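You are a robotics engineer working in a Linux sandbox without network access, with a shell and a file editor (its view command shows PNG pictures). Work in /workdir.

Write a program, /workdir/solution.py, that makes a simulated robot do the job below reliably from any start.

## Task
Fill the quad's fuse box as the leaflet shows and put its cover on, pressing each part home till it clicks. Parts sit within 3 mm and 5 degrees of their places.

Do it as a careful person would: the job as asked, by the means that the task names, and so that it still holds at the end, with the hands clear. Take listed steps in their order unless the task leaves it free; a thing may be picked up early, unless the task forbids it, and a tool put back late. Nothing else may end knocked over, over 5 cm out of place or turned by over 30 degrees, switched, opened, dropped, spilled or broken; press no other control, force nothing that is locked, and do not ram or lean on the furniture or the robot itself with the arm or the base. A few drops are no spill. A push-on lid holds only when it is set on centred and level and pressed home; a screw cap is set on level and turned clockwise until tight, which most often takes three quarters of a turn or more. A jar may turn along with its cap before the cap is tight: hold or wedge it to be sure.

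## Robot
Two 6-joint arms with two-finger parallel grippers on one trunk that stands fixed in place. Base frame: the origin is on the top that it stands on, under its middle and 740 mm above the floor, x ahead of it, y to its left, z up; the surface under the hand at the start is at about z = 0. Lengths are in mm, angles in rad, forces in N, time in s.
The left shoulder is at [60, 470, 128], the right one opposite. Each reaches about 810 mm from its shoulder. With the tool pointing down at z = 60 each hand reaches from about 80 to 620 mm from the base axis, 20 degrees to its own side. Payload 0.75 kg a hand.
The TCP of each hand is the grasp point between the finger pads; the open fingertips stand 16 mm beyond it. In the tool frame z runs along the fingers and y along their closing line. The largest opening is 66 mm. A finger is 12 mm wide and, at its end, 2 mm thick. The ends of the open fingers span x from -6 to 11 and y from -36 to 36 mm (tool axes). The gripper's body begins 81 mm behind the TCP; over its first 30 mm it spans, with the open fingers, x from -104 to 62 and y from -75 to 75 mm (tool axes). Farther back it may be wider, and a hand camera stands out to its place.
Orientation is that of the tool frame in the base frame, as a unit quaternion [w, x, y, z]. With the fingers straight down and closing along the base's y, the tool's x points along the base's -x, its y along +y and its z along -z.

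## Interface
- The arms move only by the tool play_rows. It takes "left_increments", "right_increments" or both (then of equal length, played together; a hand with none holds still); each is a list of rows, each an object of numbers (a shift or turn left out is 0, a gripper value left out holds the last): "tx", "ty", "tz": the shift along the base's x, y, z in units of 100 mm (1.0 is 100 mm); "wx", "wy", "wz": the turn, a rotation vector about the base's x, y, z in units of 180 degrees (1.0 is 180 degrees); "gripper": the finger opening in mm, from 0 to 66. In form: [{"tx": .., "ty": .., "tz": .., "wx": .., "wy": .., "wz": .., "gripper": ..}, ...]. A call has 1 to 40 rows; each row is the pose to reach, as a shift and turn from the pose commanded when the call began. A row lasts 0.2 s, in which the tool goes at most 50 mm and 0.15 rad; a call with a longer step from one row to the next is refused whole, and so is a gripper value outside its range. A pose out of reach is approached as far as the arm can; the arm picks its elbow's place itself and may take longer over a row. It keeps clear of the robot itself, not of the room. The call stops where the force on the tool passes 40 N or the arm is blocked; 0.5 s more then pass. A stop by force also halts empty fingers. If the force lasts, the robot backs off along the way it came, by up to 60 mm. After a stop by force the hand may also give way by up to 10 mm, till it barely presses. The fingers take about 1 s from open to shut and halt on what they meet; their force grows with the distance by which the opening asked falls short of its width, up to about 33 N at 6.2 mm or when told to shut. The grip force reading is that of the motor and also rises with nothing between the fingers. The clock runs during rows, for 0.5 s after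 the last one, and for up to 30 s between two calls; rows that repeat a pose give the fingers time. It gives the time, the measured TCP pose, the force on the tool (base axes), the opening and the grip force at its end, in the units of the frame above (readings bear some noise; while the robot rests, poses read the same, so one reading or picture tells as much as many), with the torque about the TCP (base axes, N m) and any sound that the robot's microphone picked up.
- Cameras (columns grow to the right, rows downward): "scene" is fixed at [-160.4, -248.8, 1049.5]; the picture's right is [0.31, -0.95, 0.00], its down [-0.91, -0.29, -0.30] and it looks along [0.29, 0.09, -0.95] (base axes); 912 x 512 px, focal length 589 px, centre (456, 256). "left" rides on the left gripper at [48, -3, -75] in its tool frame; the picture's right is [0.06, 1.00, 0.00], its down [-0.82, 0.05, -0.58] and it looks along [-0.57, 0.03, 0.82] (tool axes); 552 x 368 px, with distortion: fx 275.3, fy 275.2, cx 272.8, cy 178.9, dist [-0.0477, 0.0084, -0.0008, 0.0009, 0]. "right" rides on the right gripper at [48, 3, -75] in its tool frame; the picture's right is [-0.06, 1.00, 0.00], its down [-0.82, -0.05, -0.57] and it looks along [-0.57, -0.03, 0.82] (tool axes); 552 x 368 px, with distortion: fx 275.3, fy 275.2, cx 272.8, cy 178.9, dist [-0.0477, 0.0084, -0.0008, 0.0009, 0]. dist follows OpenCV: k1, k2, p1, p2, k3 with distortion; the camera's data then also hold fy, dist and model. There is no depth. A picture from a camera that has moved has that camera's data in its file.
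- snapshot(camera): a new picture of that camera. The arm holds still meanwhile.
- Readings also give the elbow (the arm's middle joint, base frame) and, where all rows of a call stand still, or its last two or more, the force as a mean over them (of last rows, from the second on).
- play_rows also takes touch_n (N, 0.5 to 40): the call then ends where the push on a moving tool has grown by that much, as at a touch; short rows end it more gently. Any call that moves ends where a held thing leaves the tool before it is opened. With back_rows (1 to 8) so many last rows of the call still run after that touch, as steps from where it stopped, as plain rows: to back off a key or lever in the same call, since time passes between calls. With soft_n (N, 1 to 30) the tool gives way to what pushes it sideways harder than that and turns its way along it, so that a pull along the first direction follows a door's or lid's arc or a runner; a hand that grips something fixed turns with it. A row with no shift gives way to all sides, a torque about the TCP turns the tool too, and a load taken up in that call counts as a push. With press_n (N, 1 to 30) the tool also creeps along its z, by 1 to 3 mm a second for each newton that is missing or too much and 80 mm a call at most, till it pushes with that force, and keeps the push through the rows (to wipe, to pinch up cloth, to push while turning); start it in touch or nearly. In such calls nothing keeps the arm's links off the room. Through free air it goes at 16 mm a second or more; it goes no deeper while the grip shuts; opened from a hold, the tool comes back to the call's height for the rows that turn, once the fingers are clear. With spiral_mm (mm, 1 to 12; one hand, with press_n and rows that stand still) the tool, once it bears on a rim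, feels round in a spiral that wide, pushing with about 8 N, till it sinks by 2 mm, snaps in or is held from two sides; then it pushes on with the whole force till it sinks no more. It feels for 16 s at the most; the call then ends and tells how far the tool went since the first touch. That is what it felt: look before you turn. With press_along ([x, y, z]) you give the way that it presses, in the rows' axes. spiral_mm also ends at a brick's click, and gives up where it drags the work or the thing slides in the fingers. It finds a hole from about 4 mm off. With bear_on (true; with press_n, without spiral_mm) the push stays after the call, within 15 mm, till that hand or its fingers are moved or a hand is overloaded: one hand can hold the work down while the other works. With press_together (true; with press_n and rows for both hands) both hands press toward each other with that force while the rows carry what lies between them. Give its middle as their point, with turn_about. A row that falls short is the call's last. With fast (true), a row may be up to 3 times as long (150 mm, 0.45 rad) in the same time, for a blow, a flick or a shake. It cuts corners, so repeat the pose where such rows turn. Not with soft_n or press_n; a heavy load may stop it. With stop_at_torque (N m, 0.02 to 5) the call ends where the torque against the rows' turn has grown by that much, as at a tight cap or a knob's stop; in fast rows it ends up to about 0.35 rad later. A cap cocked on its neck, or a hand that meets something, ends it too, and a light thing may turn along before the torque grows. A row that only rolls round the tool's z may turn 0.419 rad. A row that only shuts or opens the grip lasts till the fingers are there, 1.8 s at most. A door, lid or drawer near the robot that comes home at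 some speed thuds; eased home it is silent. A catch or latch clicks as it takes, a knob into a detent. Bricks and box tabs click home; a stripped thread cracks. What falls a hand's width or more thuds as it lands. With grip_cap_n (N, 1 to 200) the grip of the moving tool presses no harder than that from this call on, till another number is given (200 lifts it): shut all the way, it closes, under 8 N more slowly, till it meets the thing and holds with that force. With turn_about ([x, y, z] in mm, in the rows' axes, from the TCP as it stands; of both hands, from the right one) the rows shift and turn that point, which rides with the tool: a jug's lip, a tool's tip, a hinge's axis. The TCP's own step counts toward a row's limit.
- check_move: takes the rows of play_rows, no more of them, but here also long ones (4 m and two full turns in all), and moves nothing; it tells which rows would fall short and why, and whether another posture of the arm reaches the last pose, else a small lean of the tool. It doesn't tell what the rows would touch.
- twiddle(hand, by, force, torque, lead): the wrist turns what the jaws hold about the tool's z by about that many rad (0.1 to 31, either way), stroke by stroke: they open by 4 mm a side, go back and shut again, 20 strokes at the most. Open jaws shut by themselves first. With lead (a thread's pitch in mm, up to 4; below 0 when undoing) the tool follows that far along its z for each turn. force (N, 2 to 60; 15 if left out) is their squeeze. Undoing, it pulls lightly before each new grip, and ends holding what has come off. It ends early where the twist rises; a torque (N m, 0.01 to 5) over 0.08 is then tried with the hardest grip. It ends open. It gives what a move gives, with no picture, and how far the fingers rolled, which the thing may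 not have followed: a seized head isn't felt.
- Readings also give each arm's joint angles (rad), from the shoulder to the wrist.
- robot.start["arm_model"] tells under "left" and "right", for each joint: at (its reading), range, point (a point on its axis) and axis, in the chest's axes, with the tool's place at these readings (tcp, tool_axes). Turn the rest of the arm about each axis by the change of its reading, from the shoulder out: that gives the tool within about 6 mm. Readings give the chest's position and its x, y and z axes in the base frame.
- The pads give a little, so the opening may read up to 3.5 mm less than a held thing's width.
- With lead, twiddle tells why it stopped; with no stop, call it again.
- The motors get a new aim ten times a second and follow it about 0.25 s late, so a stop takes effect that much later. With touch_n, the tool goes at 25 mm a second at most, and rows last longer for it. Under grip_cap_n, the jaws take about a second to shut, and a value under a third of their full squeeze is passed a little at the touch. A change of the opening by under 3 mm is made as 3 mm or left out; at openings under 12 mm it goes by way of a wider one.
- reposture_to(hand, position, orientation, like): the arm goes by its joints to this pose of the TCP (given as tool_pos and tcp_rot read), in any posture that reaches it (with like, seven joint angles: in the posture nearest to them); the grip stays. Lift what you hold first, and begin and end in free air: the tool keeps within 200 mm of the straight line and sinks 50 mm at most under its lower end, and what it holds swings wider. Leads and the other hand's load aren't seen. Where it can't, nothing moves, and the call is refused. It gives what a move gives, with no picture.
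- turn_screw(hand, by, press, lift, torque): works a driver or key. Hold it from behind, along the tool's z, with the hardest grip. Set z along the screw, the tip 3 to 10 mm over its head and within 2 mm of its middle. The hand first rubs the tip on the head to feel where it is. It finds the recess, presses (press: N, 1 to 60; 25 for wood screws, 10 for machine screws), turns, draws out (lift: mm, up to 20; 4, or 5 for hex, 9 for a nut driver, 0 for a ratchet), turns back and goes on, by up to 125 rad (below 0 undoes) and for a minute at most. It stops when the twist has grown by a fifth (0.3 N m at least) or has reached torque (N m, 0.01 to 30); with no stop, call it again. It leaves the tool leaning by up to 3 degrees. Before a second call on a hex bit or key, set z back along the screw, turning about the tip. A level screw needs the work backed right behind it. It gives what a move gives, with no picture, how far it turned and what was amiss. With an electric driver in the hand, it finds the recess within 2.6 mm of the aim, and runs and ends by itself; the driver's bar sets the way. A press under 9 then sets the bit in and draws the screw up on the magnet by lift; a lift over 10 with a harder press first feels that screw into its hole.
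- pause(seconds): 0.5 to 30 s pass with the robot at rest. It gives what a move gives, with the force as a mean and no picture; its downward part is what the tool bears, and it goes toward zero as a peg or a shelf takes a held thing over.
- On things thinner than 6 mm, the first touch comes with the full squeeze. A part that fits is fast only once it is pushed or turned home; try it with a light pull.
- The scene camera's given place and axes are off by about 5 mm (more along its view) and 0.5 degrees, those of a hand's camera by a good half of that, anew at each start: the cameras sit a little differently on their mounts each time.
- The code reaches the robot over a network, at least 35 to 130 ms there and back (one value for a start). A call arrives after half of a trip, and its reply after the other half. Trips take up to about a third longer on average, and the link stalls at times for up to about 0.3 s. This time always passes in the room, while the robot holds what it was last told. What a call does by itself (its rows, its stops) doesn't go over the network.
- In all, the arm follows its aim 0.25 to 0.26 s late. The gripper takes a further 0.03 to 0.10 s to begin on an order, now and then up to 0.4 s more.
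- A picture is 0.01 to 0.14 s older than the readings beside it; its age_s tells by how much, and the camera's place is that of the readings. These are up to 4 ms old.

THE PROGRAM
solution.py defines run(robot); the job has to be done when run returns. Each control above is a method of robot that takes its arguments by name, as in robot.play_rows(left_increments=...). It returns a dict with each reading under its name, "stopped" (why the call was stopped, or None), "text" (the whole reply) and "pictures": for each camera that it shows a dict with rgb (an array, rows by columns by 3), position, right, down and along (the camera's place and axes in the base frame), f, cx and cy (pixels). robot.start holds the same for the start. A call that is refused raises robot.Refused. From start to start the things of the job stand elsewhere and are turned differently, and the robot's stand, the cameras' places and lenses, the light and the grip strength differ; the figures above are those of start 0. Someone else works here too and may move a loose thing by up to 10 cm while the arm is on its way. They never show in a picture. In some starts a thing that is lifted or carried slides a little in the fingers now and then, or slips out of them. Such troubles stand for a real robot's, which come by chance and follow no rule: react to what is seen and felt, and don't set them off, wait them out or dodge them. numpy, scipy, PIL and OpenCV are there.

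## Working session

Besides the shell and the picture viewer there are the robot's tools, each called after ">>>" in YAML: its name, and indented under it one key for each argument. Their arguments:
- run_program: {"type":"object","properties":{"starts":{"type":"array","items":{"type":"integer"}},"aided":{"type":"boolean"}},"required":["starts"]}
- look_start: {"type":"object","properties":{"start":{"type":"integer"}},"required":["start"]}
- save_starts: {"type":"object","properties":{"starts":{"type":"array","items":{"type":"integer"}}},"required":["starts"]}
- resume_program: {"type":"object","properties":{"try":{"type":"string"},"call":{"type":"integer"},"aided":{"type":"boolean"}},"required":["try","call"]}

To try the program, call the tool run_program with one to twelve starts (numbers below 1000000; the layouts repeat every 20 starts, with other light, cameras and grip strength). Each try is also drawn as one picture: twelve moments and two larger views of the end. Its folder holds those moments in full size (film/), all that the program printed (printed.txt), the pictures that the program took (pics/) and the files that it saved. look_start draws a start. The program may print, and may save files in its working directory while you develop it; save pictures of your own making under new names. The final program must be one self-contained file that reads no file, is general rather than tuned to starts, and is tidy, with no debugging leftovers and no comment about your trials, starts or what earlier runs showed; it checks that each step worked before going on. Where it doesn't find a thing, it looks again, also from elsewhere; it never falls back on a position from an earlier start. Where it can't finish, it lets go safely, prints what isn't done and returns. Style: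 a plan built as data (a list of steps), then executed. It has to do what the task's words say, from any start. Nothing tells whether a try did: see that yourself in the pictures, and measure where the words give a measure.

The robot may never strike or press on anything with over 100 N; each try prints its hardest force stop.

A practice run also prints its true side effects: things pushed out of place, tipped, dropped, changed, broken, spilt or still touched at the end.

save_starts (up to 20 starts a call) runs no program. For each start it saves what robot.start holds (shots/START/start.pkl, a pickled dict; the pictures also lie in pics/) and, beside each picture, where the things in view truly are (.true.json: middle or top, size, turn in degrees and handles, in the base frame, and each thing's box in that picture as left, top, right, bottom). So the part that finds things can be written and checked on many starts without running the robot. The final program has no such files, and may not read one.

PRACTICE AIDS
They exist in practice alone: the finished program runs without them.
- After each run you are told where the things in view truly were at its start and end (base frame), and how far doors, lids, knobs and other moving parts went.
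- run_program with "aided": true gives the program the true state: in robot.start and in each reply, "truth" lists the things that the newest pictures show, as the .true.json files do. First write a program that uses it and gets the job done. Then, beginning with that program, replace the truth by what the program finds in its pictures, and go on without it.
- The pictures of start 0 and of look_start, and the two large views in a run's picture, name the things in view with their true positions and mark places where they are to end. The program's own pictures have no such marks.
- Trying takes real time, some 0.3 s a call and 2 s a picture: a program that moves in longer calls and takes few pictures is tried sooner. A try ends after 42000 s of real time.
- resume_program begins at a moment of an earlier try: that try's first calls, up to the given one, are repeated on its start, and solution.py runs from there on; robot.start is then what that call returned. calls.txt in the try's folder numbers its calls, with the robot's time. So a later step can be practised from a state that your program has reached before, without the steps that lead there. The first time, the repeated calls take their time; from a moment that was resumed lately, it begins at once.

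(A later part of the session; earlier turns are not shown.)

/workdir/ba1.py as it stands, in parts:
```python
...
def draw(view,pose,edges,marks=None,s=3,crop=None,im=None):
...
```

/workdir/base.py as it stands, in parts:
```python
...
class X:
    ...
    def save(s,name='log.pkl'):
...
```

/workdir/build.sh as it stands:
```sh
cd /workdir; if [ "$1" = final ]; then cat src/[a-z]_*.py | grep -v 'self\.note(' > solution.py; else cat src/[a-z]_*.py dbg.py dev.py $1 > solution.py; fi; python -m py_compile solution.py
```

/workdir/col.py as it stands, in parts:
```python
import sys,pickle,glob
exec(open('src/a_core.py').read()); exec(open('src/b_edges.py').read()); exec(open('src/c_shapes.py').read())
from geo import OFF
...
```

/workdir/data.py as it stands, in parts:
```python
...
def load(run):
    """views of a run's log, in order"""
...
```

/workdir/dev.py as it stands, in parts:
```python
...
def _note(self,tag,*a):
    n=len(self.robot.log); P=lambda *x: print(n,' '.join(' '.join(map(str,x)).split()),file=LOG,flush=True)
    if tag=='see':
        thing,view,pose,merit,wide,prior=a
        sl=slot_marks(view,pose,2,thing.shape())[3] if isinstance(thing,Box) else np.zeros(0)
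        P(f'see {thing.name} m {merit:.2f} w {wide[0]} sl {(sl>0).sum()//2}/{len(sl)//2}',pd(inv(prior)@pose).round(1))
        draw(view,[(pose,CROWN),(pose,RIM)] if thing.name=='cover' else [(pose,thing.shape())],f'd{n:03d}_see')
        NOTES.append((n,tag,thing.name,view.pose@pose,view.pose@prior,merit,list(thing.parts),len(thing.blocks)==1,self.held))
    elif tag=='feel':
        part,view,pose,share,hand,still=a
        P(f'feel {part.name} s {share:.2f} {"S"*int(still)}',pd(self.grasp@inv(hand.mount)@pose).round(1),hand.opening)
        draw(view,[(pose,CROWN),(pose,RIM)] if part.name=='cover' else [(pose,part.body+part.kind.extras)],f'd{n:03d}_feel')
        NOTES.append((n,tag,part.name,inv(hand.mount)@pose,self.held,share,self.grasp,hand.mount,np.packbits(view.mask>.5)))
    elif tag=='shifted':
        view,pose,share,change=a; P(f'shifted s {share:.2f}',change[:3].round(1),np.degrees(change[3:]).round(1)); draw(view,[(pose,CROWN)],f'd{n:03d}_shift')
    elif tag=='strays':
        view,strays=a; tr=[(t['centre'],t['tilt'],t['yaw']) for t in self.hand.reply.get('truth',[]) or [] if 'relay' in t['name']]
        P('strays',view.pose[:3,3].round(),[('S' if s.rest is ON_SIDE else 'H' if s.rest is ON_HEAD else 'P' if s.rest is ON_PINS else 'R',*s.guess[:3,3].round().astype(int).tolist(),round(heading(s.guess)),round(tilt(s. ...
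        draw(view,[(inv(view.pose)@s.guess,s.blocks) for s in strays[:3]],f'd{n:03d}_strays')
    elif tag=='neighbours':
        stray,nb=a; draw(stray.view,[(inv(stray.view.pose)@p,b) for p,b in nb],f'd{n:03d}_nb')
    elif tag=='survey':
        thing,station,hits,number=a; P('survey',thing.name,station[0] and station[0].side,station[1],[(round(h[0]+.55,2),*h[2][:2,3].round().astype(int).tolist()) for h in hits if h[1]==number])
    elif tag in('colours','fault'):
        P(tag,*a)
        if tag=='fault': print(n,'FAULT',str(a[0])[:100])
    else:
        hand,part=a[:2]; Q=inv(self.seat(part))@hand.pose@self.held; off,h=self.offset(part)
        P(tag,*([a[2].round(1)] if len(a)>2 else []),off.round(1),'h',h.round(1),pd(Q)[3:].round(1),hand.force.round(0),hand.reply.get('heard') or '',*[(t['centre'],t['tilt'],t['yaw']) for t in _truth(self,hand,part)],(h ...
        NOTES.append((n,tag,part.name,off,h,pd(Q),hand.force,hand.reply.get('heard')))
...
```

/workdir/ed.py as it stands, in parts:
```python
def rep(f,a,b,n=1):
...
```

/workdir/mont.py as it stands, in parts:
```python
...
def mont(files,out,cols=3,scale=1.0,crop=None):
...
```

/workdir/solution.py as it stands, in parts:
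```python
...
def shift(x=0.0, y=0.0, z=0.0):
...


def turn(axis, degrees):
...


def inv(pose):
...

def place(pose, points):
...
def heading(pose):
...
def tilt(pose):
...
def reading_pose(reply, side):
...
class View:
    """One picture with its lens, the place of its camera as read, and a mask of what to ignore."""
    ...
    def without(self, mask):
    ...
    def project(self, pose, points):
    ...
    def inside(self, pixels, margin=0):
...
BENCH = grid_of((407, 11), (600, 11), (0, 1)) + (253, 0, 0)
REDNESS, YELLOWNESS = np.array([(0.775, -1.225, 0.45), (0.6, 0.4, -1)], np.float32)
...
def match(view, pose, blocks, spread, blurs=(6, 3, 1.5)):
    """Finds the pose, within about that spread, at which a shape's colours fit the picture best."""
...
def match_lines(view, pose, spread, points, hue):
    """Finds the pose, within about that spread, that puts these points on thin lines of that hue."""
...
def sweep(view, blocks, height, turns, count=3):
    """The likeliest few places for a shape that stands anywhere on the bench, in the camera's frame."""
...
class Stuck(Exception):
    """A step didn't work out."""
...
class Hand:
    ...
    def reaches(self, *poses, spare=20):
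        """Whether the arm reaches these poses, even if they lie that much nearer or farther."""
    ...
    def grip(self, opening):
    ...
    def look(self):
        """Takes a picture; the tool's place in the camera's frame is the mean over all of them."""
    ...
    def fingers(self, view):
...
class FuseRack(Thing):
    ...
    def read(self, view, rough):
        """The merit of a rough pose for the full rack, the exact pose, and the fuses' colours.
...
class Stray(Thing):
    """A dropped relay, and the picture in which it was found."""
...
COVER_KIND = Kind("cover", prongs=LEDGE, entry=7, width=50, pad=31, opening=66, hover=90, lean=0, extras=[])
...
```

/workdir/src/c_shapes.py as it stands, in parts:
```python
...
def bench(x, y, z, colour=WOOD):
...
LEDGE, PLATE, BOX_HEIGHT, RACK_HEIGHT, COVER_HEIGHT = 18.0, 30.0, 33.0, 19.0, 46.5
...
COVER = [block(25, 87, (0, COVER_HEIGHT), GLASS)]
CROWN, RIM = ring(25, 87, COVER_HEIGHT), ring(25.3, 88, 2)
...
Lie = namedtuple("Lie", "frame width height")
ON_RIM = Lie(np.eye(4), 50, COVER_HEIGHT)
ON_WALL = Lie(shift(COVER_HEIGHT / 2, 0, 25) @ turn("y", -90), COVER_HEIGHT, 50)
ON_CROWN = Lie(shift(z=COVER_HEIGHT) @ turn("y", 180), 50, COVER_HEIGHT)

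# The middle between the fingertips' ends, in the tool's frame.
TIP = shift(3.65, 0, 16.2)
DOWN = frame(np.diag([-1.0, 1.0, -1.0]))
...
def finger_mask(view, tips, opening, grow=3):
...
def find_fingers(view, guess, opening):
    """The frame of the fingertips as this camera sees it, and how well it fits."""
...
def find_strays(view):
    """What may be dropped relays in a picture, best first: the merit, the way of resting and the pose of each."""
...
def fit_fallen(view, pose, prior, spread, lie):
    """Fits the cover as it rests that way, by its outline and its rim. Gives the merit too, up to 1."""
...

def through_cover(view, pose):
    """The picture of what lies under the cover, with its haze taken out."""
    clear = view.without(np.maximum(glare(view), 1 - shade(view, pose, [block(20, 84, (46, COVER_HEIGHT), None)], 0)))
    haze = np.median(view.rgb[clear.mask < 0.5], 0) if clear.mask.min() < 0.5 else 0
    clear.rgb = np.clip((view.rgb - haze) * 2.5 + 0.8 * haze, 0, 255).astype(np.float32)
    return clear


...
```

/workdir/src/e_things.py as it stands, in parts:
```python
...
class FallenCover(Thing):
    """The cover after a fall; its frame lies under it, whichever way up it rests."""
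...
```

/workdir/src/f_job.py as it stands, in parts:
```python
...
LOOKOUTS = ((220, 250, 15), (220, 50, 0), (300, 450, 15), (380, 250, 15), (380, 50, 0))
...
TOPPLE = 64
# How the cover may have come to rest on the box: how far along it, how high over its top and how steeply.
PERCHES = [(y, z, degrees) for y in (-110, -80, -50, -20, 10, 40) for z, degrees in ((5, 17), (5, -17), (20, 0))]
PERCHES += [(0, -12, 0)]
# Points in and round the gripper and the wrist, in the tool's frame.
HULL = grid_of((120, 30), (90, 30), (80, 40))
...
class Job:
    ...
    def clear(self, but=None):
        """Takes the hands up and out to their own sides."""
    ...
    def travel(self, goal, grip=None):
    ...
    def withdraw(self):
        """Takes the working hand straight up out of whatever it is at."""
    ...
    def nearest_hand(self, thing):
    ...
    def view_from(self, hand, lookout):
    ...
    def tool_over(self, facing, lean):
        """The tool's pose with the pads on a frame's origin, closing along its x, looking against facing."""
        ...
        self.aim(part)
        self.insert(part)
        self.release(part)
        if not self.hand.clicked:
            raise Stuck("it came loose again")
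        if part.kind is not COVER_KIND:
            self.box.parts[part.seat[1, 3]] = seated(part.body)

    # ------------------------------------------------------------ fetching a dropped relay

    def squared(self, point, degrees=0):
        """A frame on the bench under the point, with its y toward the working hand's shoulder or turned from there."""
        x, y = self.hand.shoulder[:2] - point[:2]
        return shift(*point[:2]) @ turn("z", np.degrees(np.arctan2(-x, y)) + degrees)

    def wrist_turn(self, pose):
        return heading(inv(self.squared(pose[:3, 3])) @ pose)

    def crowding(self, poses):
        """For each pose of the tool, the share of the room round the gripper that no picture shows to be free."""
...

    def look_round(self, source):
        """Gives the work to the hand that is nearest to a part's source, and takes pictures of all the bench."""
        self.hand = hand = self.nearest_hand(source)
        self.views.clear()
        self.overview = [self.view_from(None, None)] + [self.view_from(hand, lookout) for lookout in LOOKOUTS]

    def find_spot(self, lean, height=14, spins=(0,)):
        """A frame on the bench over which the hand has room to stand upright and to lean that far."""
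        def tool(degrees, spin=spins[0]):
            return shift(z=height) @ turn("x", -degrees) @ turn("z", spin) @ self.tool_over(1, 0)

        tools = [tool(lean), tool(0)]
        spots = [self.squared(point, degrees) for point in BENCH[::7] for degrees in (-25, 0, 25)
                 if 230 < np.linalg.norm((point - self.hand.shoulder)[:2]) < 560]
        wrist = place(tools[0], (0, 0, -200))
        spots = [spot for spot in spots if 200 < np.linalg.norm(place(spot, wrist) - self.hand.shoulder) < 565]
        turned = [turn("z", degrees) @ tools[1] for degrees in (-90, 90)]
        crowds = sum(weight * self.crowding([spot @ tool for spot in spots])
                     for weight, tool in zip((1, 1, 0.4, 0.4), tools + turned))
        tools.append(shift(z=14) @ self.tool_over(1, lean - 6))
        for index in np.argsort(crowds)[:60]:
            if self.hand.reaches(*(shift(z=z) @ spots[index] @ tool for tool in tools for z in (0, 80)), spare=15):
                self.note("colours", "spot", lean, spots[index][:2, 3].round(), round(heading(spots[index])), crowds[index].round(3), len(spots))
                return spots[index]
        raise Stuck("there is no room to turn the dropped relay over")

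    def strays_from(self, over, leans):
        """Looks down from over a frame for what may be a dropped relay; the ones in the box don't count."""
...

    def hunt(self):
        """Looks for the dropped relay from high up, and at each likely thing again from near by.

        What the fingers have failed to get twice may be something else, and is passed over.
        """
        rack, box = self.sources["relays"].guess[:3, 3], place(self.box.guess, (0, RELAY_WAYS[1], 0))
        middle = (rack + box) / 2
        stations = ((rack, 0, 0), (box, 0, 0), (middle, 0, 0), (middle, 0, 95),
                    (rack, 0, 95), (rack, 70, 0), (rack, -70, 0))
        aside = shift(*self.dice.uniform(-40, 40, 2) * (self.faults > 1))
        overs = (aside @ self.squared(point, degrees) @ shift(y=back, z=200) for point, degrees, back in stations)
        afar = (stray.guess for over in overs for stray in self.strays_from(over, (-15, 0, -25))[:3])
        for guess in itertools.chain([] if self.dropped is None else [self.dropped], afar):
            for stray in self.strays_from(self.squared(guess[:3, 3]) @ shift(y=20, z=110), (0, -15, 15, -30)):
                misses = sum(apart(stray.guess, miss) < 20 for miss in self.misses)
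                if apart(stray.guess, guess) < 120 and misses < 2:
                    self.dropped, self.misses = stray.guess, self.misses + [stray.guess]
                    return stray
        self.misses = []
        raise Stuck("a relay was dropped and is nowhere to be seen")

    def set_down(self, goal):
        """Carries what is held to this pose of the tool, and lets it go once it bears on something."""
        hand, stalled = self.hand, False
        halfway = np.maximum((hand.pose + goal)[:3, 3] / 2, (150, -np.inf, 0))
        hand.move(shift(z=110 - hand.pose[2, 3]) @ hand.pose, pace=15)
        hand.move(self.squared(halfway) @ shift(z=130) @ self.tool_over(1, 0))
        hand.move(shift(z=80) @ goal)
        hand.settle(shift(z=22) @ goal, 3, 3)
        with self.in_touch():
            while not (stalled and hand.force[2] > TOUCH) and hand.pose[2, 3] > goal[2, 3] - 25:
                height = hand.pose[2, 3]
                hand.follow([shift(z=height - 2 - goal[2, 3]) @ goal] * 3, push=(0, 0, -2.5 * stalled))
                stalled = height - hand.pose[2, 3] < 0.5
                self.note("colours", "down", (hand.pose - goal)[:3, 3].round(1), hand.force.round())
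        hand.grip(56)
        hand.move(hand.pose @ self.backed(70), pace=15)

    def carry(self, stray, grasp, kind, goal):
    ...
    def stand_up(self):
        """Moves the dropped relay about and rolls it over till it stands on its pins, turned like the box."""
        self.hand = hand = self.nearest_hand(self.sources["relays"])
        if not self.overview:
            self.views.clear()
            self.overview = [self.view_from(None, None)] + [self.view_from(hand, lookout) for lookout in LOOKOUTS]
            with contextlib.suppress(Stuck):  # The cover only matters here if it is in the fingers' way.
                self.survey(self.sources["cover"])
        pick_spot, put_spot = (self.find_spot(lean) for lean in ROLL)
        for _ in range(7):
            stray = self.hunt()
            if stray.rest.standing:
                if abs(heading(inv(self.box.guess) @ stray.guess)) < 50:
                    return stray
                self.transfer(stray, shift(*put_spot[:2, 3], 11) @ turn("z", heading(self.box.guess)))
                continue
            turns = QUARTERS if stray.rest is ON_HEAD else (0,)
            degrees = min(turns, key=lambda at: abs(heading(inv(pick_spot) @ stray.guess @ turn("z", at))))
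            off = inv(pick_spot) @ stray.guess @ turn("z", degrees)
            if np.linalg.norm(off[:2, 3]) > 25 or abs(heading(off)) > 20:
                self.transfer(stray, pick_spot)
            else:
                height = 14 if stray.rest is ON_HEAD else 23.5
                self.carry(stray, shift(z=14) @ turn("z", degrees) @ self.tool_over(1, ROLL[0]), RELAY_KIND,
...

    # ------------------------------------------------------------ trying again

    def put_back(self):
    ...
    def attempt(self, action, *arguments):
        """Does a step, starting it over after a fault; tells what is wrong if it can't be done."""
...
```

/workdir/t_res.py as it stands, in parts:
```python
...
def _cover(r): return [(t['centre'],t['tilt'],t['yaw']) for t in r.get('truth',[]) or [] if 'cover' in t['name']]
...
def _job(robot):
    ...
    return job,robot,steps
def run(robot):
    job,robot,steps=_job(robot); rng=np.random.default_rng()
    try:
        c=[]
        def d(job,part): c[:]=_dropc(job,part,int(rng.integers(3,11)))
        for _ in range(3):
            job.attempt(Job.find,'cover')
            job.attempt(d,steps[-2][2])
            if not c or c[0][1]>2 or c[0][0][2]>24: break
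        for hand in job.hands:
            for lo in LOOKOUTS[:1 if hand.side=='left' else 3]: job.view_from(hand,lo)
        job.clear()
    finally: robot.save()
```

View /tmp/m.png

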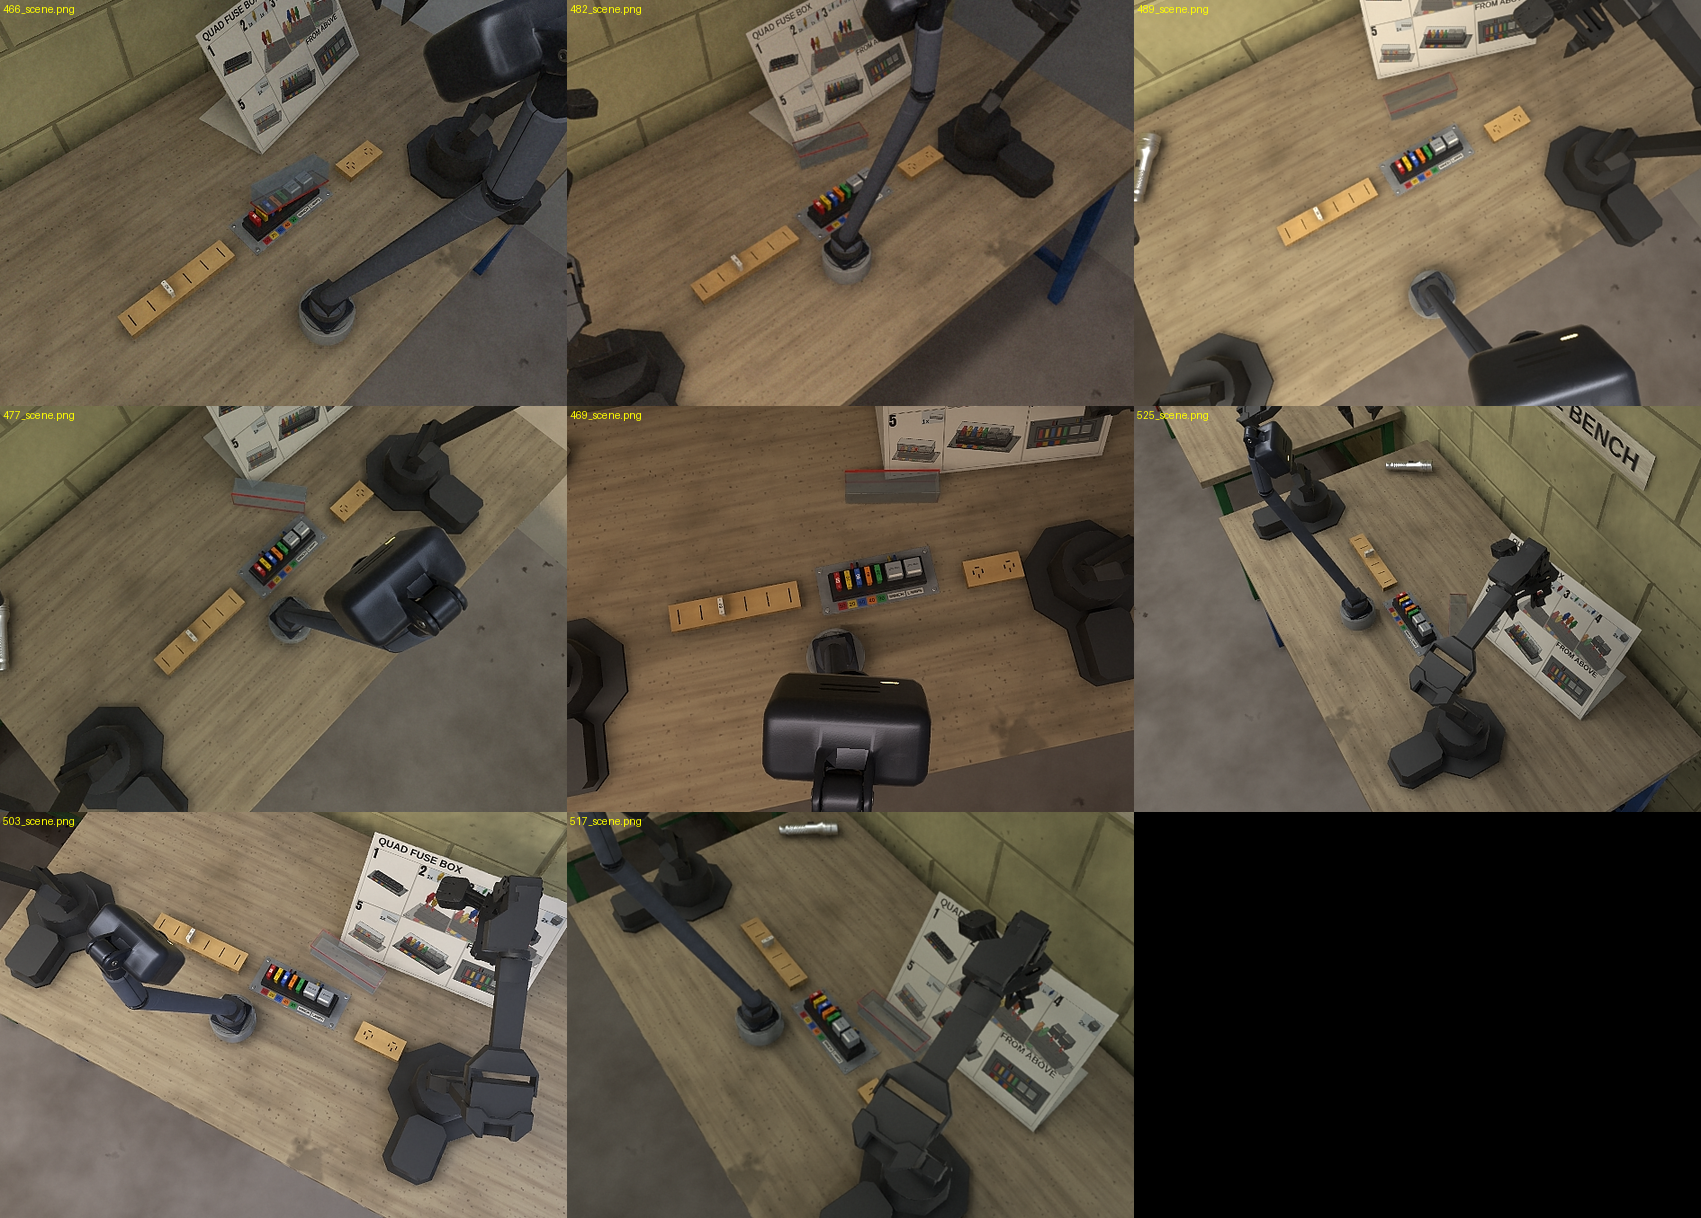

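```bash
cd /workdir && cat > /tmp/e.py <<'E'
from ed import rep
import re
p='/workdir/src/c_shapes.py'; s=open(p).read()
s=re.sub(r'    fit_fallen\.last = .*\n','',s); open(p,'w').write(s)
rep('c_shapes.py','''def through_cover(view, pose):''','''def find_fallen(view, box):
    """The best fit of a fallen cover in a picture, on the bench or on the box: its merit, way of resting and pose."""
    shape, found = COVER + bench(40, 102, 0), [(0.0, None, None)]
    starts = [(box @ shift(y=y, z=z) @ turn("x", degrees), ON_RIM) for y, z, degrees in PERCHES]
    starts = [start for start in starts if view.inside(view.project(start[0], (0, 0, 0)))]
    for rough in sweep(view, shape, 0, range(-90, 90, 10)):
        rough = match(view, rough, shape, (6, 6, 6, 0.04, 0.04, 0.08), (5, 2.5))[0]
        starts += [(rough, ON_RIM), (rough, ON_CROWN), (rough, ON_WALL), (rough @ turn("z", 180), ON_WALL)]
    for rough, lie in starts:
        rough = match_lines(view, rough, (6, 15, 6, 0.04, 0.04, 0.06), place(lie.frame, RIM[0]), REDNESS)
        pose, merit = fit_fallen(view, rough, rough, (4, 8, 8, 0.04, 0.1, 0.04), lie)
        perched = (np.abs((inv(box) @ pose)[:2, 3]) < (40, 140)).all()
        afloat = max(0, abs((view.pose @ pose)[2, 3] - 25 * perched) - 12 - 25 * perched)
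        found.append((merit - afloat / 120, lie, pose))
    return max(found, key=lambda one: one[0])


def through_cover(view, pose):''')
rep('f_job.py','''# How the cover may have come to rest on the box: how far along it, how high over its top and how steeply.
PERCHES = [(y, z, degrees) for y in (-110, -80, -50, -20, 10, 40) for z, degrees in ((5, 17), (5, -17), (20, 0))]
PERCHES += [(0, -12, 0)]
''','')
rep('c_shapes.py','''ON_CROWN = Lie(shift(z=COVER_HEIGHT) @ turn("y", 180), 50, COVER_HEIGHT)
''','''ON_CROWN = Lie(shift(z=COVER_HEIGHT) @ turn("y", 180), 50, COVER_HEIGHT)
# How it may come to rest on the box: how far along it, how high over its top and how steeply.
PERCHES = [(y, z, degrees) for y in range(-90, 91, 30) for z, degrees in ((5, 17), (5, -17), (20, 0))] + [(0, -12, 0)]
''')
s=open('/workdir/src/f_job.py').read()
a=s.index('    def find_spot('); b=s.index('    def hunt(self):')
s=s[:a]+'''    def find_spot(self, lean, height=14, spin=0):
        """A frame on the bench over which the hand, spun that far about its axis, has room to stand and to lean."""
        def tool(leaning, spun=0):
            return shift(z=height) @ turn("x", -leaning) @ turn("z", spin + spun) @ self.tool_over(1, 0)

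        spots = [self.squared(point, degrees) for point in BENCH[::7] for degrees in (-25, 0, 25)
                 if 230 < np.linalg.norm((point - self.hand.shoulder)[:2]) < 560]
        wrist = place(tool(lean), (0, 0, -200))
        spots = [spot for spot in spots if 200 < np.linalg.norm(place(spot, wrist) - self.hand.shoulder) < 565]
        crowds = sum(weight * self.crowding([spot @ pose for spot in spots])
                     for weight, pose in ((1, tool(lean)), (1, tool(0)), (0.4, tool(0, -90)), (0.4, tool(0, 90))))
        poses = [shift(z=z) @ tool(leaning) for leaning in (lean, lean - 6, 0) for z in (0, 80)]
        for index in np.argsort(crowds)[:60]:
            if self.hand.reaches(*(spots[index] @ pose for pose in poses), spare=15):
                self.note("colours", "spot", lean, spots[index][:2, 3].round(), round(heading(spots[index])), crowds[index].round(3), len(spots))
                return spots[index]
        raise Stuck("there is no room to turn the dropped part over")

    def glance(self, over, leans=(0, -15, 15, -30)):
        """A picture from over a frame, at the first of these leans that the hand reaches, if it reaches any."""
        hand = self.hand
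        goal = next(filter(hand.reaches, (over @ self.tool_over(1, lean) for lean in leans)), None)
        if goal is None:
            return None
        self.travel(goal, 66)
        view = hand.look()
        return view.without(hand.fingers(view))

    def strays_in(self, view):
        """What may be dropped relays in a picture; the ones in the box don't count."""
        if view is None:
            return []
        strays = [Stray(self.hand, view, rest, pose) for _, rest, pose in find_strays(view)]
        seats = place(self.box.pose(self.hand), [(0, y, 0) for y in self.box.parts])
        self.note("strays", view, strays)
        return [stray for stray in strays if np.linalg.norm((seats - stray.guess[:3, 3])[:, :2], axis=1).min() > 26]

'''+s[b:]
open('/workdir/src/f_job.py','w').write(s)
rep('f_job.py','self.strays_from(over, (-15, 0, -25))[:3])','self.strays_in(self.glance(over, (-15, 0, -25)))[:3])')
rep('f_job.py','self.strays_from(self.squared(guess[:3, 3]) @ shift(y=20, z=110), (0, -15, 15, -30)):','self.strays_in(self.glance(self.squared(guess[:3, 3]) @ shift(y=20, z=110))):')
rep('f_job.py','        hand.grip(56)\n','        hand.grip(min(hand.opening + 29, 66))\n')
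rep('f_job.py','''        self.hand = hand = self.nearest_hand(self.sources["relays"])
        if not self.overview:
            self.views.clear()
            self.overview = [self.view_from(None, None)] + [self.view_from(hand, lookout) for lookout in LOOKOUTS]
            with''','''        self.hand = self.nearest_hand(self.sources["relays"])
        if not self.overview:
            self.look_round()
            with''')
rep('f_job.py','''    def look_round(self, source):
        """Gives the work to the hand that is nearest to a part's source, and takes pictures of all the bench."""
        self.hand = hand = self.nearest_hand(source)
        self.views.clear()
        self.overview = [self.view_from(None, None)] + [self.view_from(hand, lookout) for lookout in LOOKOUTS]
''','''    def look_round(self):
        """Takes pictures of all the bench that the working hand reaches."""
        self.views.clear()
        self.overview = [self.view_from(None, None)] + [self.view_from(self.hand, lookout) for lookout in LOOKOUTS]
''')
rep('f_job.py','''    # ------------------------------------------------------------ trying again
''','''    # ------------------------------------------------------------ righting a fallen cover

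    def fallen_in(self, view):
        """The fallen cover, if the picture shows it, in a list with the fit's merit."""
        if view is None:
            return []
        merit, lie, pose = find_fallen(view, inv(view.pose) @ self.box.pose(self.hand))
        self.note("fallen", view, merit, lie, pose)
        return [(merit, FallenCover(self.hand, lie, view.pose @ pose))] if merit > 0.5 else []

    def hunt_cover(self, guesses):
        """Looks for the fallen cover from over each of these poses in turn."""
        for guess in guesses:
            aside = shift(*self.dice.uniform(-30, 30, 2) * (self.faults > 1))
            for merit, cover in self.fallen_in(self.glance(aside @ self.squared(guess[:3, 3]) @ shift(y=20, z=150))):
                if merit > 0.65:
                    return cover
        raise Stuck("the cover was dropped and is nowhere to be seen")

    def right_cover(self):
        """Tips the fallen cover over its long edges, a quarter turn at a time, till it rests on its rim."""
        self.hand = hand = self.nearest_hand(self.sources["cover"])
        self.look_round()
        sightings = sorted((one for view in self.overview[1:] for one in self.fallen_in(view)), key=lambda one: -one[0])
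        guesses = [cover.guess for _, cover in sightings[:3]] + [self.box.guess, self.sources["cover"].guess]
        for tries in range(5):
            cover = self.hunt_cover(guesses)
            facing = np.sign(place(inv(cover.guess), hand.shoulder)[1])
            if cover.lie is ON_RIM:
                alike = facing == np.sign(place(inv(self.box.guess), hand.shoulder)[1])
                return FallenCover(hand, ON_RIM, cover.guess @ turn("z", 0 if alike else 180))
            spot, grasp = self.find_spot(TOPPLE, 40, 90 * facing), self.tool_over(facing, 0)
            self.carry(cover, shift(z=cover.lie.height - 7) @ grasp, COVER_KIND._replace(width=cover.lie.width),
                       spot @ shift(z=40) @ turn("x", -TOPPLE - tries) @ turn("z", 90) @ grasp)
            guesses = [spot @ shift(y=y) for y in (0, 70)]
        raise Stuck("the fallen cover doesn't stay on its rim")

    # ------------------------------------------------------------ trying again
''')
rep('f_job.py','fetching a dropped relay\n','fetching a dropped part\n')
rep('dev.py','''    elif tag=='neighbours':''','''    elif tag=='fallen':
        view,merit,lie,pose=a; tr=[(t['centre'],t['tilt'],t['yaw']) for t in self.hand.reply.get('truth',[]) or [] if 'cover' in t['name']]
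        self._nf=getattr(self,'_nf',0)+1
        if lie is not None:
            W=view.pose@pose; P('fallen',f'{merit:.2f}','RIM' if lie is ON_RIM else 'WALL' if lie is ON_WALL else 'CROWN',W[:3,3].round(),round(heading(W)),round(tilt(W)),tr)
            draw(view,[(pose@lie.frame,COVER),(pose@lie.frame,RIM)],f'd{n:03d}_fallen{self._nf}')
        else: P('fallen none',tr)
    elif tag=='neighbours':''')
rep('dev.py',"""if thing.name=='cover' else [(pose,thing.shape())]""","""if thing.name=='cover' else [(pose,thing.shape()),(pose@thing.lie.frame,RIM)] if thing.name=='fallen cover' else [(pose,thing.shape())]""")
s=open('/workdir/t_res.py').read()
a=s.index("        for hand in job.hands:\n            for lo"); 
s=s[:a]+'''        job.view_from(None,None)
        print('RESULT',job.attempt(*steps[-2][1:]))
        job.clear(); r=robot.snapshot(camera='scene'); print(_cover(r), len(robot.log), 'cpu',round(os.times()[0]))
    finally: robot.save()
'''
open('/workdir/t_res2.py','w').write(s)
E
PYTHONPATH=. python /tmp/e.py && sh build.sh final && python lint.py; cp final_037.py solution.py
cat > fc3.py <<'E'
exec(open('fc1.py').read().split("LIES =")[0])
def data():
    out=[]
    for d in sorted(glob.glob('runs/04[1-8]_*')):
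        start,log=pickle.load(open(d+'/log.pkl','rb'))
        n=int(d.split('start')[1]); o={5:(100,0),11:(150,-50),12:(150,-50),14:(150,-50),16:(150,-50)}.get(n%20,(0,0))
        v=View(start['pictures']['right']); tips=find_fingers(v,inv(v.pose)@reading_pose(start,'right')@TIP,66)[0]
        S=[r for n,k,r in log if n=='snapshot' and k['camera']=='right'][-3:]
        for r in S:
            v=View(r['pictures']['right']); v=v.without(finger_mask(v,tips,66))
            out.append((d[5:],v,shift(131+o[0],-97+o[1],33),[(t['centre'],t['tilt'],t['yaw']) for t in r['truth'] if 'cover' in t['name']]))
    return out
if __name__=='__main__':
  ims=[]
  for d,v,box,tr in data():
    t=time.time(); m,lie,p=find_fallen(v,inv(v.pose)@box)
    if lie is None: print(d,'none',tr); continue
    W=v.pose@p; print(d,f'{m:.2f}','RIM' if lie is ON_RIM else 'WALL' if lie is ON_WALL else 'CROWN',W[:3,3].round(),round(heading(W)),round(tilt(W)),tr,round(time.time()-t,1))
    ims.append(draw(v,[(p@lie.frame,COVER),(p@lie.frame,RIM)],None,1))
  mont(ims,'/tmp/m.png',6,.6)
E
python fc3.py
```

```text
unused def run
unused local confirm {'view', 'pose'}
unused local place_of {'part'}
unused local place_of {'part'}
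unused local search {'spread'}
1963 lines ['print('] 2
041_start1145 0.68 WALL [ 240. -155.   -9.] 176 4 [([234.0, -132.0, 62.0], 18, -91.0)] 5.5
041_start1145 0.37 RIM [225. -83.  33.] -5 10 [([234.0, -132.0, 62.0], 18, -91.0)] 3.4
041_start1145 0.67 RIM [223. -62.  35.] 0 31 [([234.0, -132.0, 62.0], 18, -91.0)] 5.1
042_start1149 0.86 CROWN [ 291. -148.    8.] -15 4 [([274.0, -177.0, 23.0], 180, -105.0)] 5.0
042_start1149 0.42 CROWN [ 63. 286.  14.] 6 5 [([274.0, -177.0, 23.0], 180, -105.0)] 2.7
042_start1149 0.84 CROWN [ 297. -176.   -2.] -15 5 [([274.0, -177.0, 23.0], 180, -105.0)] 4.9
043_start1151 0.45 RIM [ 293. -149.    8.] -2 7 [([419.0, -215.0, 23.0], 180, -99.0)] 5.1
043_start1151 0.41 WALL [245.  99.  -4.] -5 5 [([419.0, -215.0, 23.0], 180, -99.0)] 3.1
043_start1151 0.86 CROWN [ 423. -226.  -13.] -10 3 [([419.0, -215.0, 23.0], 180, -99.0)] 5.1
044_start1155 0.94 WALL [ 244. -159.   -5.] 127 13 [([249.0, -177.0, 27.0], 94, -143.0)] 5.3
044_start1155 0.43 RIM [128. -89.  14.] 15 20 [([249.0, -177.0, 27.0], 94, -143.0)] 3.1
044_start1155 0.89 WALL [ 256. -164.    2.] 128 5 [([249.0, -177.0, 27.0], 94, -143.0)] 5.4
045_start1157 0.83 WALL [ 310. -158.   -6.] -12 5 [([293.0, -162.0, 25.0], 90, -101.0)] 5.3
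045_start1157 0.45 RIM [130. -96.  30.] 11 21 [([293.0, -162.0, 25.0], 90, -101.0)] 3.2
045_start1157 0.89 WALL [ 301. -164.  -12.] -12 6 [([293.0, -162.0, 25.0], 90, -101.0)] 5.2
046_start1160 0.88 CROWN [ 235. -181.   -5.] -35 1 [([227.0, -179.0, 23.0], 180, -123.0)] 5.1
046_start1160 0.46 RIM [128. -99.  27.] 12 20 [([227.0, -179.0, 23.0], 180, -123.0)] 3.2
046_start1160 0.85 CROWN [ 240. -171.   -9.] -35 1 [([227.0, -179.0, 23.0], 180, -123.0)] 5.2
047_start1166 0.70 WALL [ 229. -161.  -14.] -12 3 [([236.0, -167.0, 23.0], 180, -99.0)] 5.4
047_start1166 0.47 RIM [ 112. -100.   29.] 3 19 [([236.0, -167.0, 23.0], 180, -99.0)] 3.3
047_start1166 0.82 CROWN [ 245. -139.   14.] -11 3 [([236.0, -167.0, 23.0], 180, -99.0)] 4.8
048_start1153 0.79 CROWN [ 237. -178.   -6.] 14 1 [([232.0, -176.0, 23.0], 180, -81.0)] 5.3
048_start1153 0.51 RIM [ 156. -114.   60.] 9 24 [([232.0, -176.0, 23.0], 180, -81.0)] 3.1
048_start1153 0.70 RIM [ 93. -88.  37.] 12 31 [([232.0, -176.0, 23.0], 180, -81.0)] 5.0
```

View /tmp/m.png

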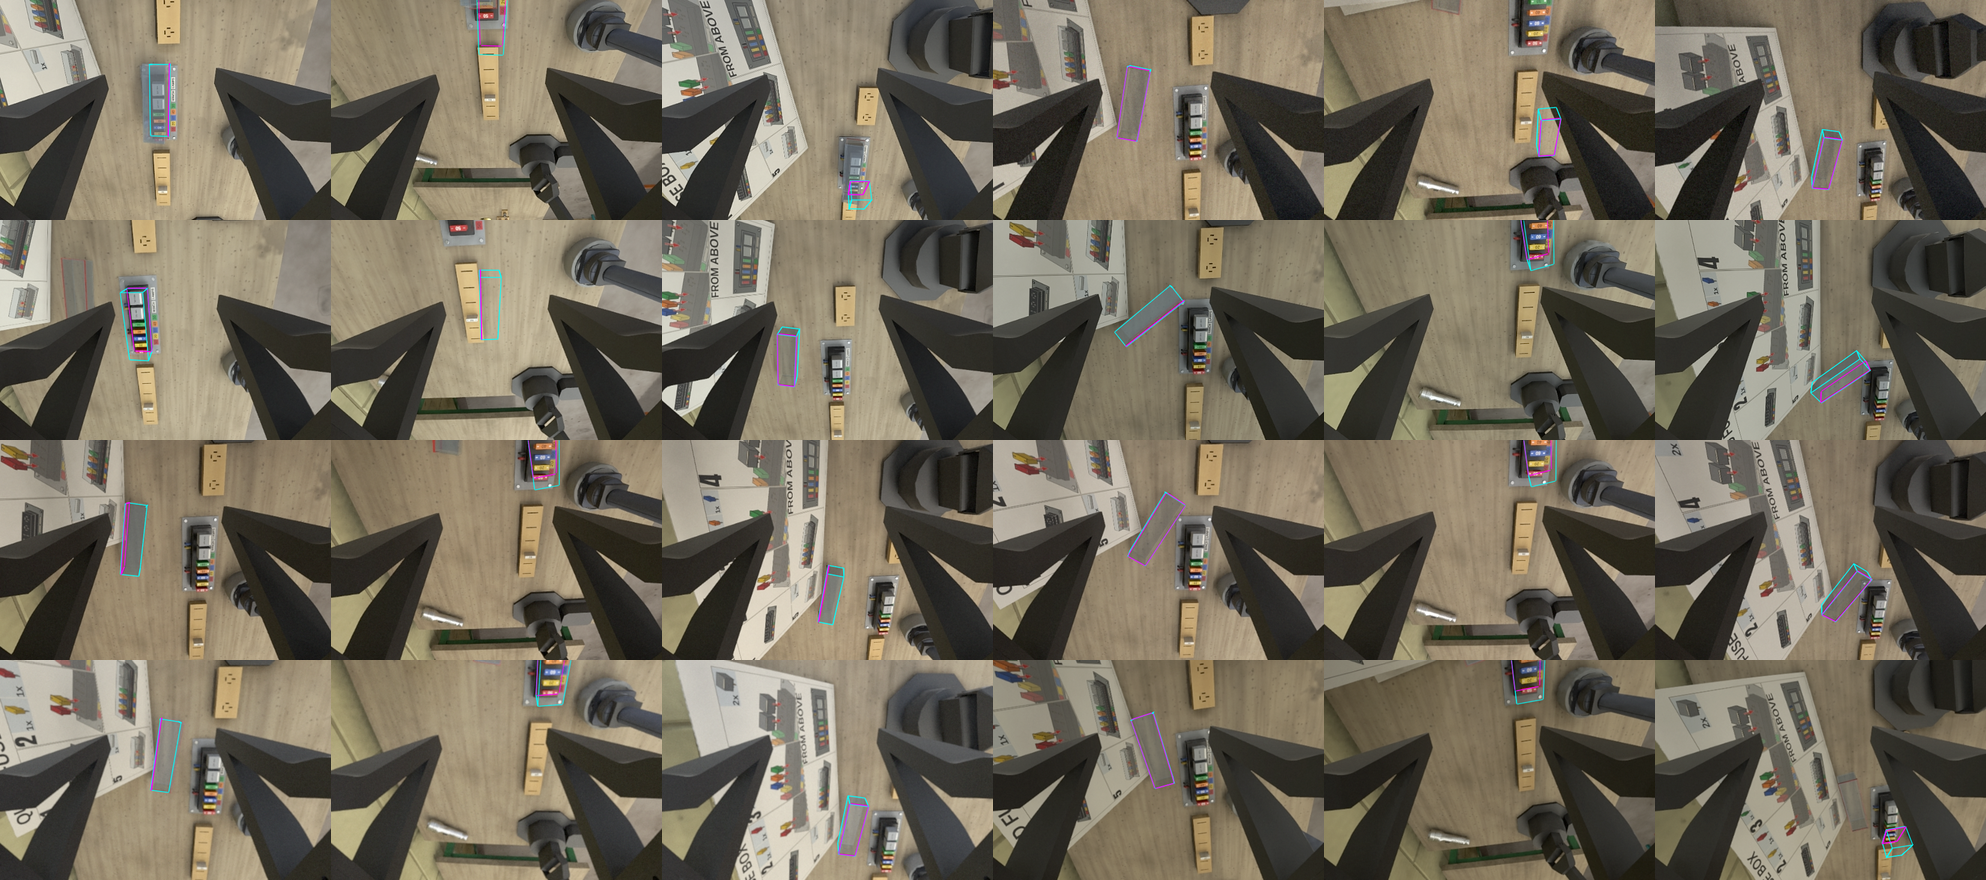

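```bash
cd /workdir && ls shots/1149 shots/1149/pics; python - <<'E'
import json,glob
for n in (1145,1149,1150,1151,1153,1155,1157,1160,1166):
    for f in glob.glob(f'shots/{n}/pics/*scene*.true.json'):
        t=json.load(open(f)); t=t if isinstance(t,list) else t.get('things',t)
        print(n,[x for x in t if 'cover' in x['name']])
E
for d in runs/04[1-8]_*; do echo $d $(tail -1 $d/calls.txt | cut -c1-100); done
```

```text
shots/1149:
pics
start.pkl

shots/1149/pics:
000_left.json
000_left.png
000_left.true.json
000_right.json
000_right.png
000_right.true.json
000_scene.json
000_scene.png
000_scene.true.json
1145 [{'name': 'clear fuse cover', 'centre': [274.0, -357.0, 23.0], 'size': [174.0, 50.0, 46.0], 'yaw': -98.0, 'tilt': 0, 'foot_top_z': [0.0, 47.0], 'box': [478, 173, 561, 237]}]
1149 [{'name': 'clear fuse cover', 'centre': [238.0, -345.0, 23.0], 'size': [174.0, 50.0, 46.0], 'yaw': -110.0, 'tilt': 0, 'foot_top_z': [0.0, 47.0], 'box': [451, 178, 533, 221]}]
1150 [{'name': 'clear fuse cover', 'centre': [187.0, -325.0, 23.0], 'size': [174.0, 50.0, 46.0], 'yaw': -76.0, 'tilt': 0, 'foot_top_z': [0.0, 47.0], 'box': [513, 285, 594, 360]}]
1151 [{'name': 'clear fuse cover', 'centre': [335.0, -392.0, 23.0], 'size': [174.0, 50.0, 46.0], 'yaw': -84.0, 'tilt': 0, 'foot_top_z': [0.0, 47.0], 'box': [498, 126, 576, 194]}]
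1153 [{'name': 'clear fuse cover', 'centre': [200.0, -328.0, 23.0], 'size': [174.0, 50.0, 46.0], 'yaw': -98.0, 'tilt': 0, 'foot_top_z': [0.0, 47.0], 'box': [492, 315, 565, 412]}]
1155 [{'name': 'clear fuse cover', 'centre': [198.0, -312.0, 23.0], 'size': [174.0, 50.0, 46.0], 'yaw': -87.0, 'tilt': 0, 'foot_top_z': [0.0, 47.0], 'box': [455, 97, 525, 175]}]
1157 [{'name': 'clear fuse cover', 'centre': [210.0, -322.0, 23.0], 'size': [174.0, 50.0, 46.0], 'yaw': -101.0, 'tilt': 0, 'foot_top_z': [0.0, 47.0], 'box': [540, 159, 652, 198]}]
1160 [{'name': 'clear fuse cover', 'centre': [194.0, -312.0, 23.0], 'size': [174.0, 50.0, 46.0], 'yaw': -105.0, 'tilt': 0, 'foot_top_z': [0.0, 47.0], 'box': [505, 349, 529, 384]}]
1166 [{'name': 'clear fuse cover', 'centre': [198.0, -269.0, 23.0], 'size': [174.0, 50.0, 46.0], 'yaw': -105.0, 'tilt': 0, 'foot_top_z': [0.0, 47.0], 'box': [512, 225, 597, 304]}]
runs/041_start1145 429 668.4 s play_rows
runs/042_start1149 444 706.4 s play_rows
runs/043_start1151 450 704.3 s play_rows
runs/044_start1155 439 701.8 s play_rows
runs/045_start1157 431 674.6 s play_rows
runs/046_start1160 486 789.1 s play_rows
runs/047_start1166 464 727.7 s play_rows
runs/048_start1153 478 789.0 s play_rows
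```

```bash
cd /workdir && python - <<'E'
s=open('t_res.py').read()
a=s.index('def run(robot):')
s=s[:a]+'''def run(robot):
    job,robot,steps=_job(robot)
    n=os.getcwd().split('start')[-1].split('_')[0]
    t=json.load(open(f'/workdir/shots/{n}/pics/000_scene.true.json')); t=t if isinstance(t,list) else t['things']
    c=[x for x in t if 'cover' in x['name']][0]
    src=job.sources['cover']; src.guess=shift(c['centre'][0]+3,c['centre'][1]+3,0)@turn('z',c['yaw']+90); src.parts={}
    try:
        job.hand=job.hands[1]
        print('RESULT',job.attempt(*steps[-2][1:]))
        job.withdraw(); job.clear(); r=robot.snapshot(camera='scene'); print(_cover(r), len(robot.log), 'cpu',round(os.times()[0]))
    finally: robot.save()
'''
open('t_res3.py','w').write(s)
E
sh build.sh t_res3.py
```

```text
(no output)
```

>>> resume_program:
  try: "045_start1157"
  call: 431
  aided: true

```text
start 1157: the program ran to its end; ended at 907 s after 154 calls; force stops 0; side effects: none; picture: runs/049_start1157/film.png
truly, at the start (base frame, mm): yellow maxi fuse middle [128.0, 100.0, 23.0], turned -90.0 degrees; green maxi fuse middle [128.0, 220.0, 23.0], turned -90.0 degrees; orange maxi fuse middle [128.0, 60.0, 23.0], turned -90.0 degrees; red maxi fuse middle [128.0, 140.0, 23.0], turned -90.0 degrees; blue maxi fuse middle [128.0, 260.0, 23.0], turned -90.0 degrees; cube relay middle [103.0, -281.0, 26.0], turned -90.0 degrees; cube relay middle [103.0, -339.0, 26.0], turned -90.0 degrees; clear fuse cover middle [210.0, -322.0, 23.0], turned -101.0 degrees; fuse box leaflet middle [396.0, -373.0, 133.0], turned -94.0 degrees; white maxi fuse middle [128.0, 180.0, 23.0], turned -90.0 degrees; flashlight middle [438.0, 485.0, 22.0], turned -35.0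 degrees
truly, at the end (base frame, mm): yellow maxi fuse middle [128.0, -47.0, 39.0], turned -90.0 degrees; green maxi fuse middle [129.0, -101.0, 38.0], turned -90.0 degrees; orange maxi fuse middle [128.0, -83.0, 38.0], turned -90.0 degrees; red maxi fuse middle [129.0, -29.0, 38.0], turned -90.0 degrees; blue maxi fuse middle [129.0, -65.0, 38.0], turned -90.0 degrees; cube relay middle [128.0, -129.0, 40.0], turned -90.0 degrees; cube relay middle [128.0, -163.0, 40.0], turned -90.0 degrees; clear fuse cover middle [128.0, -100.0, 40.0], turned -90.0 degrees; fuse box leaflet middle [398.0, -373.0, 133.0], turned -95.0 degrees; flashlight middle [438.0, 485.0, 22.0], turned -35.0 degrees; white maxi fuse middle [128.0, 180.0, 23.0], turned -90.0 degrees
29 FAULT the fallen cover isn't where it was seen
RESULT None
[([128.0, -100.0, 40.0], 0, -90.0)] 154 cpu 58
```

```bash
cd /workdir && grep -v '^[0-9]* sink' runs/049_start1157/notes.txt | cut -c1-170; python mont.py /tmp/m.png 5 .36 $(ls runs/049_start1157/d*.jpg | head -25)
```

```text
10 SHORT an: row 3 (row 3: joint 5 at its end (1 is at the shoulder); short by 12.0 mm and 0.017 rad)
11 fallen 0.94 WALL [ 316. -161. -1.] -12 14 [([293.0, -162.0, 25.0], 90, -101.0)]
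11 fallen 0.46 RIM [ 131. -104. 24.] 11 4 [([293.0, -162.0, 25.0], 90, -101.0)]
11 fallen 0.91 WALL [ 301. -164. -11.] -12 5 [([293.0, -162.0, 25.0], 90, -101.0)]
11 fallen 0.73 WALL [ 286. -156. -27.] -12 13 [([293.0, -162.0, 25.0], 90, -101.0)]
11 fallen 0.73 WALL [ 287. -149. -27.] -12 11 [([293.0, -162.0, 25.0], 90, -101.0)]
15 fallen 0.60 WALL [ 313. -133. -40.] -12 10 [([293.0, -162.0, 25.0], 90, -101.0)]
19 fallen 0.73 CROWN [ 296. -146. -12.] -12 0 [([293.0, -162.0, 25.0], 90, -101.0)]
26 colours spot 64 [264. 44.] -177 0.095 763
29 see fallen cover m -0.40 w 4 sl 0/0 [-1. -2.8 2.7 0.9 -1.2 0.2]
29 see fallen cover m -0.40 w 18 sl 0/0 [-0.9 -2.9 2.7 0.9 -1.4 0.2]
29 fault the fallen cover isn't where it was seen
42 SHORT an: row 3 (row 3: joint 5 at its end (1 is at the shoulder); short by 13.0 mm and 0.017 rad)
43 fallen 0.84 WALL [ 310. -158. -7.] -12 5 [([293.0, -162.0, 25.0], 90, -101.0)]
43 fallen 0.38 RIM [131. -98. 41.] 9 20 [([293.0, -162.0, 25.0], 90, -101.0)]
43 fallen 0.91 WALL [ 301. -165. -10.] -12 5 [([293.0, -162.0, 25.0], 90, -101.0)]
43 fallen 0.75 WALL [ 288. -146. -29.] -12 12 [([293.0, -162.0, 25.0], 90, -101.0)]
43 fallen 0.75 WALL [ 288. -149. -27.] -12 11 [([293.0, -162.0, 25.0], 90, -101.0)]
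47 fallen 0.57 WALL [ 318. -137. -36.] -12 13 [([293.0, -162.0, 25.0], 90, -101.0)]
51 fallen 0.59 WALL [ 311. -153. -38.] -12 11 [([293.0, -162.0, 25.0], 90, -101.0)]
55 fallen 0.74 WALL [ 300. -163. -23.] -10 5 [([293.0, -162.0, 25.0], 90, -101.0)]
56 colours spot 64 [242. 55.] -174 0.059 763
59 see fallen cover m 0.50 w 4 sl 0/0 [-1.2 -5.2 16.8 -5.6 -6.1 -0.9]
62 see fallen cover m 0.49 w 4 sl 0/0 [-5.3 10.3 4.7 -0.6 6. 0.3]
64 see fallen cover m 0.45 w 4 sl 0/0 [-0.7 -1.5 -2.7 2.5 -1.8 -0.3]
71 colours down [-0.9 -1.8 18.3] [-2. -3. 0.]
72 colours down [-0. 0.1 15.9] [-2. -3. 1.]
73 colours down [ 0.4 0.8 15. ] [0. 0. 0.]
74 colours down [-0.8 0. 12.7] [0. 1. 1.]
75 colours down [ 0.2 -1.1 10.3] [-0. -0. 1.]
76 colours down [0.4 0.1 8.8] [-1. -3. 1.]
77 colours down [0.6 0.3 7.6] [-2. -4. 1.]
78 colours down [-0.1 0. 5.7] [1. 1. 1.]
79 colours down [-0.2 -0.3 3.8] [ 0. -1. 2.]
80 colours down [-0.8 -0.6 1. ] [-0. -0. 1.]
81 colours down [ 0.3 1. -0.7] [-2. -3. 1.]
82 colours down [-0. 0.2 -1.9] [0. 1. 1.]
83 colours down [-0.5 -0.2 -4.5] [-3. -3. 1.]
84 colours down [ 0.6 0.6 -5.3] [1. 1. 2.]
85 colours down [ 0.6 0.7 -5.3] [ 1. -0. 4.]
86 colours down [ 0.4 0.6 -5.3] [3. 3. 6.]
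87 colours down [ 0.3 0.5 -5.3] [ 3. 5. 10.]
94 fallen 0.44 WALL [ 59. 137. -10.] -167 14 [([249.0, 11.0, 25.0], 1, -177.0)]
98 fallen 0.85 RIM [250. 14. 2.] 92 0 [([249.0, 11.0, 25.0], 1, -177.0)]
102 see fallen cover m 0.36 w 4 sl 0/0 [-2.8 -2.3 0.4 0.5 -0.4 -0. ]
105 see fallen cover m 0.36 w 4 sl 0/0 [ 0.3 -1. 0.1 -0.2 0. 0.1]
107 see fallen cover m 0.38 w 4 sl 0/0 [-0.1 0.1 -0.1 -0.2 -0.1 0.1]
113 feel cover s 0.82 [-0.3 -1.2 -0.1 -0.2 0.6 -0.1] 49.3
113 lifted [113.7 114.6] h 48.9 [ 0.4 0.2 -87.8] [ 1. -0. -4.] ([249.0, 12.0, 87.0], 1, -177.0)
117 feel cover s 0.95 S [-0.2 -1. 0. 0. 0.5 -0.1] 49.3
117 see fuse box m 1.80 w 18 sl 0/0 [-3.6 -0.8 2.8 1.1 -2.2 -1.2]
117 hover [7.2 1.1] h 66.4 [-1.4 2.1 1. ] [-2. -4. -1.] ([135.0, -100.0, 107.0], 2, -90.0)
119 shifted s 0.99 [0. 0.1 0.1] [ 0.1 0. -0.1]
119 see fuse box m 1.83 w 2.5 sl 0/0 [-0.8 -0.2 0.8 -0.1 0.1 0.1]
119 hover [-0.2 0.1] h 50.3 [-0. 0. -0.3] [ 2. 5. -1.] ([127.0, -101.0, 91.0], 1, -91.0)
121 shifted s 0.96 [ 0. -0.7 -0.2] [-0.9 0.1 -0.3]
121 see fuse box m 1.80 w 1 sl 0/0 [-0.8 -0.1 -0.2 0.1 0.3 0.1]
121 hover [0.5 1. ] h 34.2 [ 0.5 -0.3 0. ] [-1. 1. 2.] ([128.0, -101.0, 75.0], 1, -90.0)
124 shifted s 0.99 [0. 0.1 0.2] [ 0.1 0. -0.1]
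124 see fuse box m 1.72 w 1 sl 0/0 [-0.2 -0.1 -0.2 0.1 0.1 0.1]
124 hover [0.4 0.5] h 21.6 [-0.3 0.2 -0. ] [-1. -4. -1.] ([128.0, -101.0, 62.0], 0, -90.0)
133 shifted s 0.96 [ 0. -0.7 -0.1] [-0.1 0. -0.2]
147 relaxed [-0.7 0.9] h -0.5 [ 0.3 0.2 -0.1] [1. 1. 8.] ([128.0, -100.0, 40.0], 0, -90.0)
```

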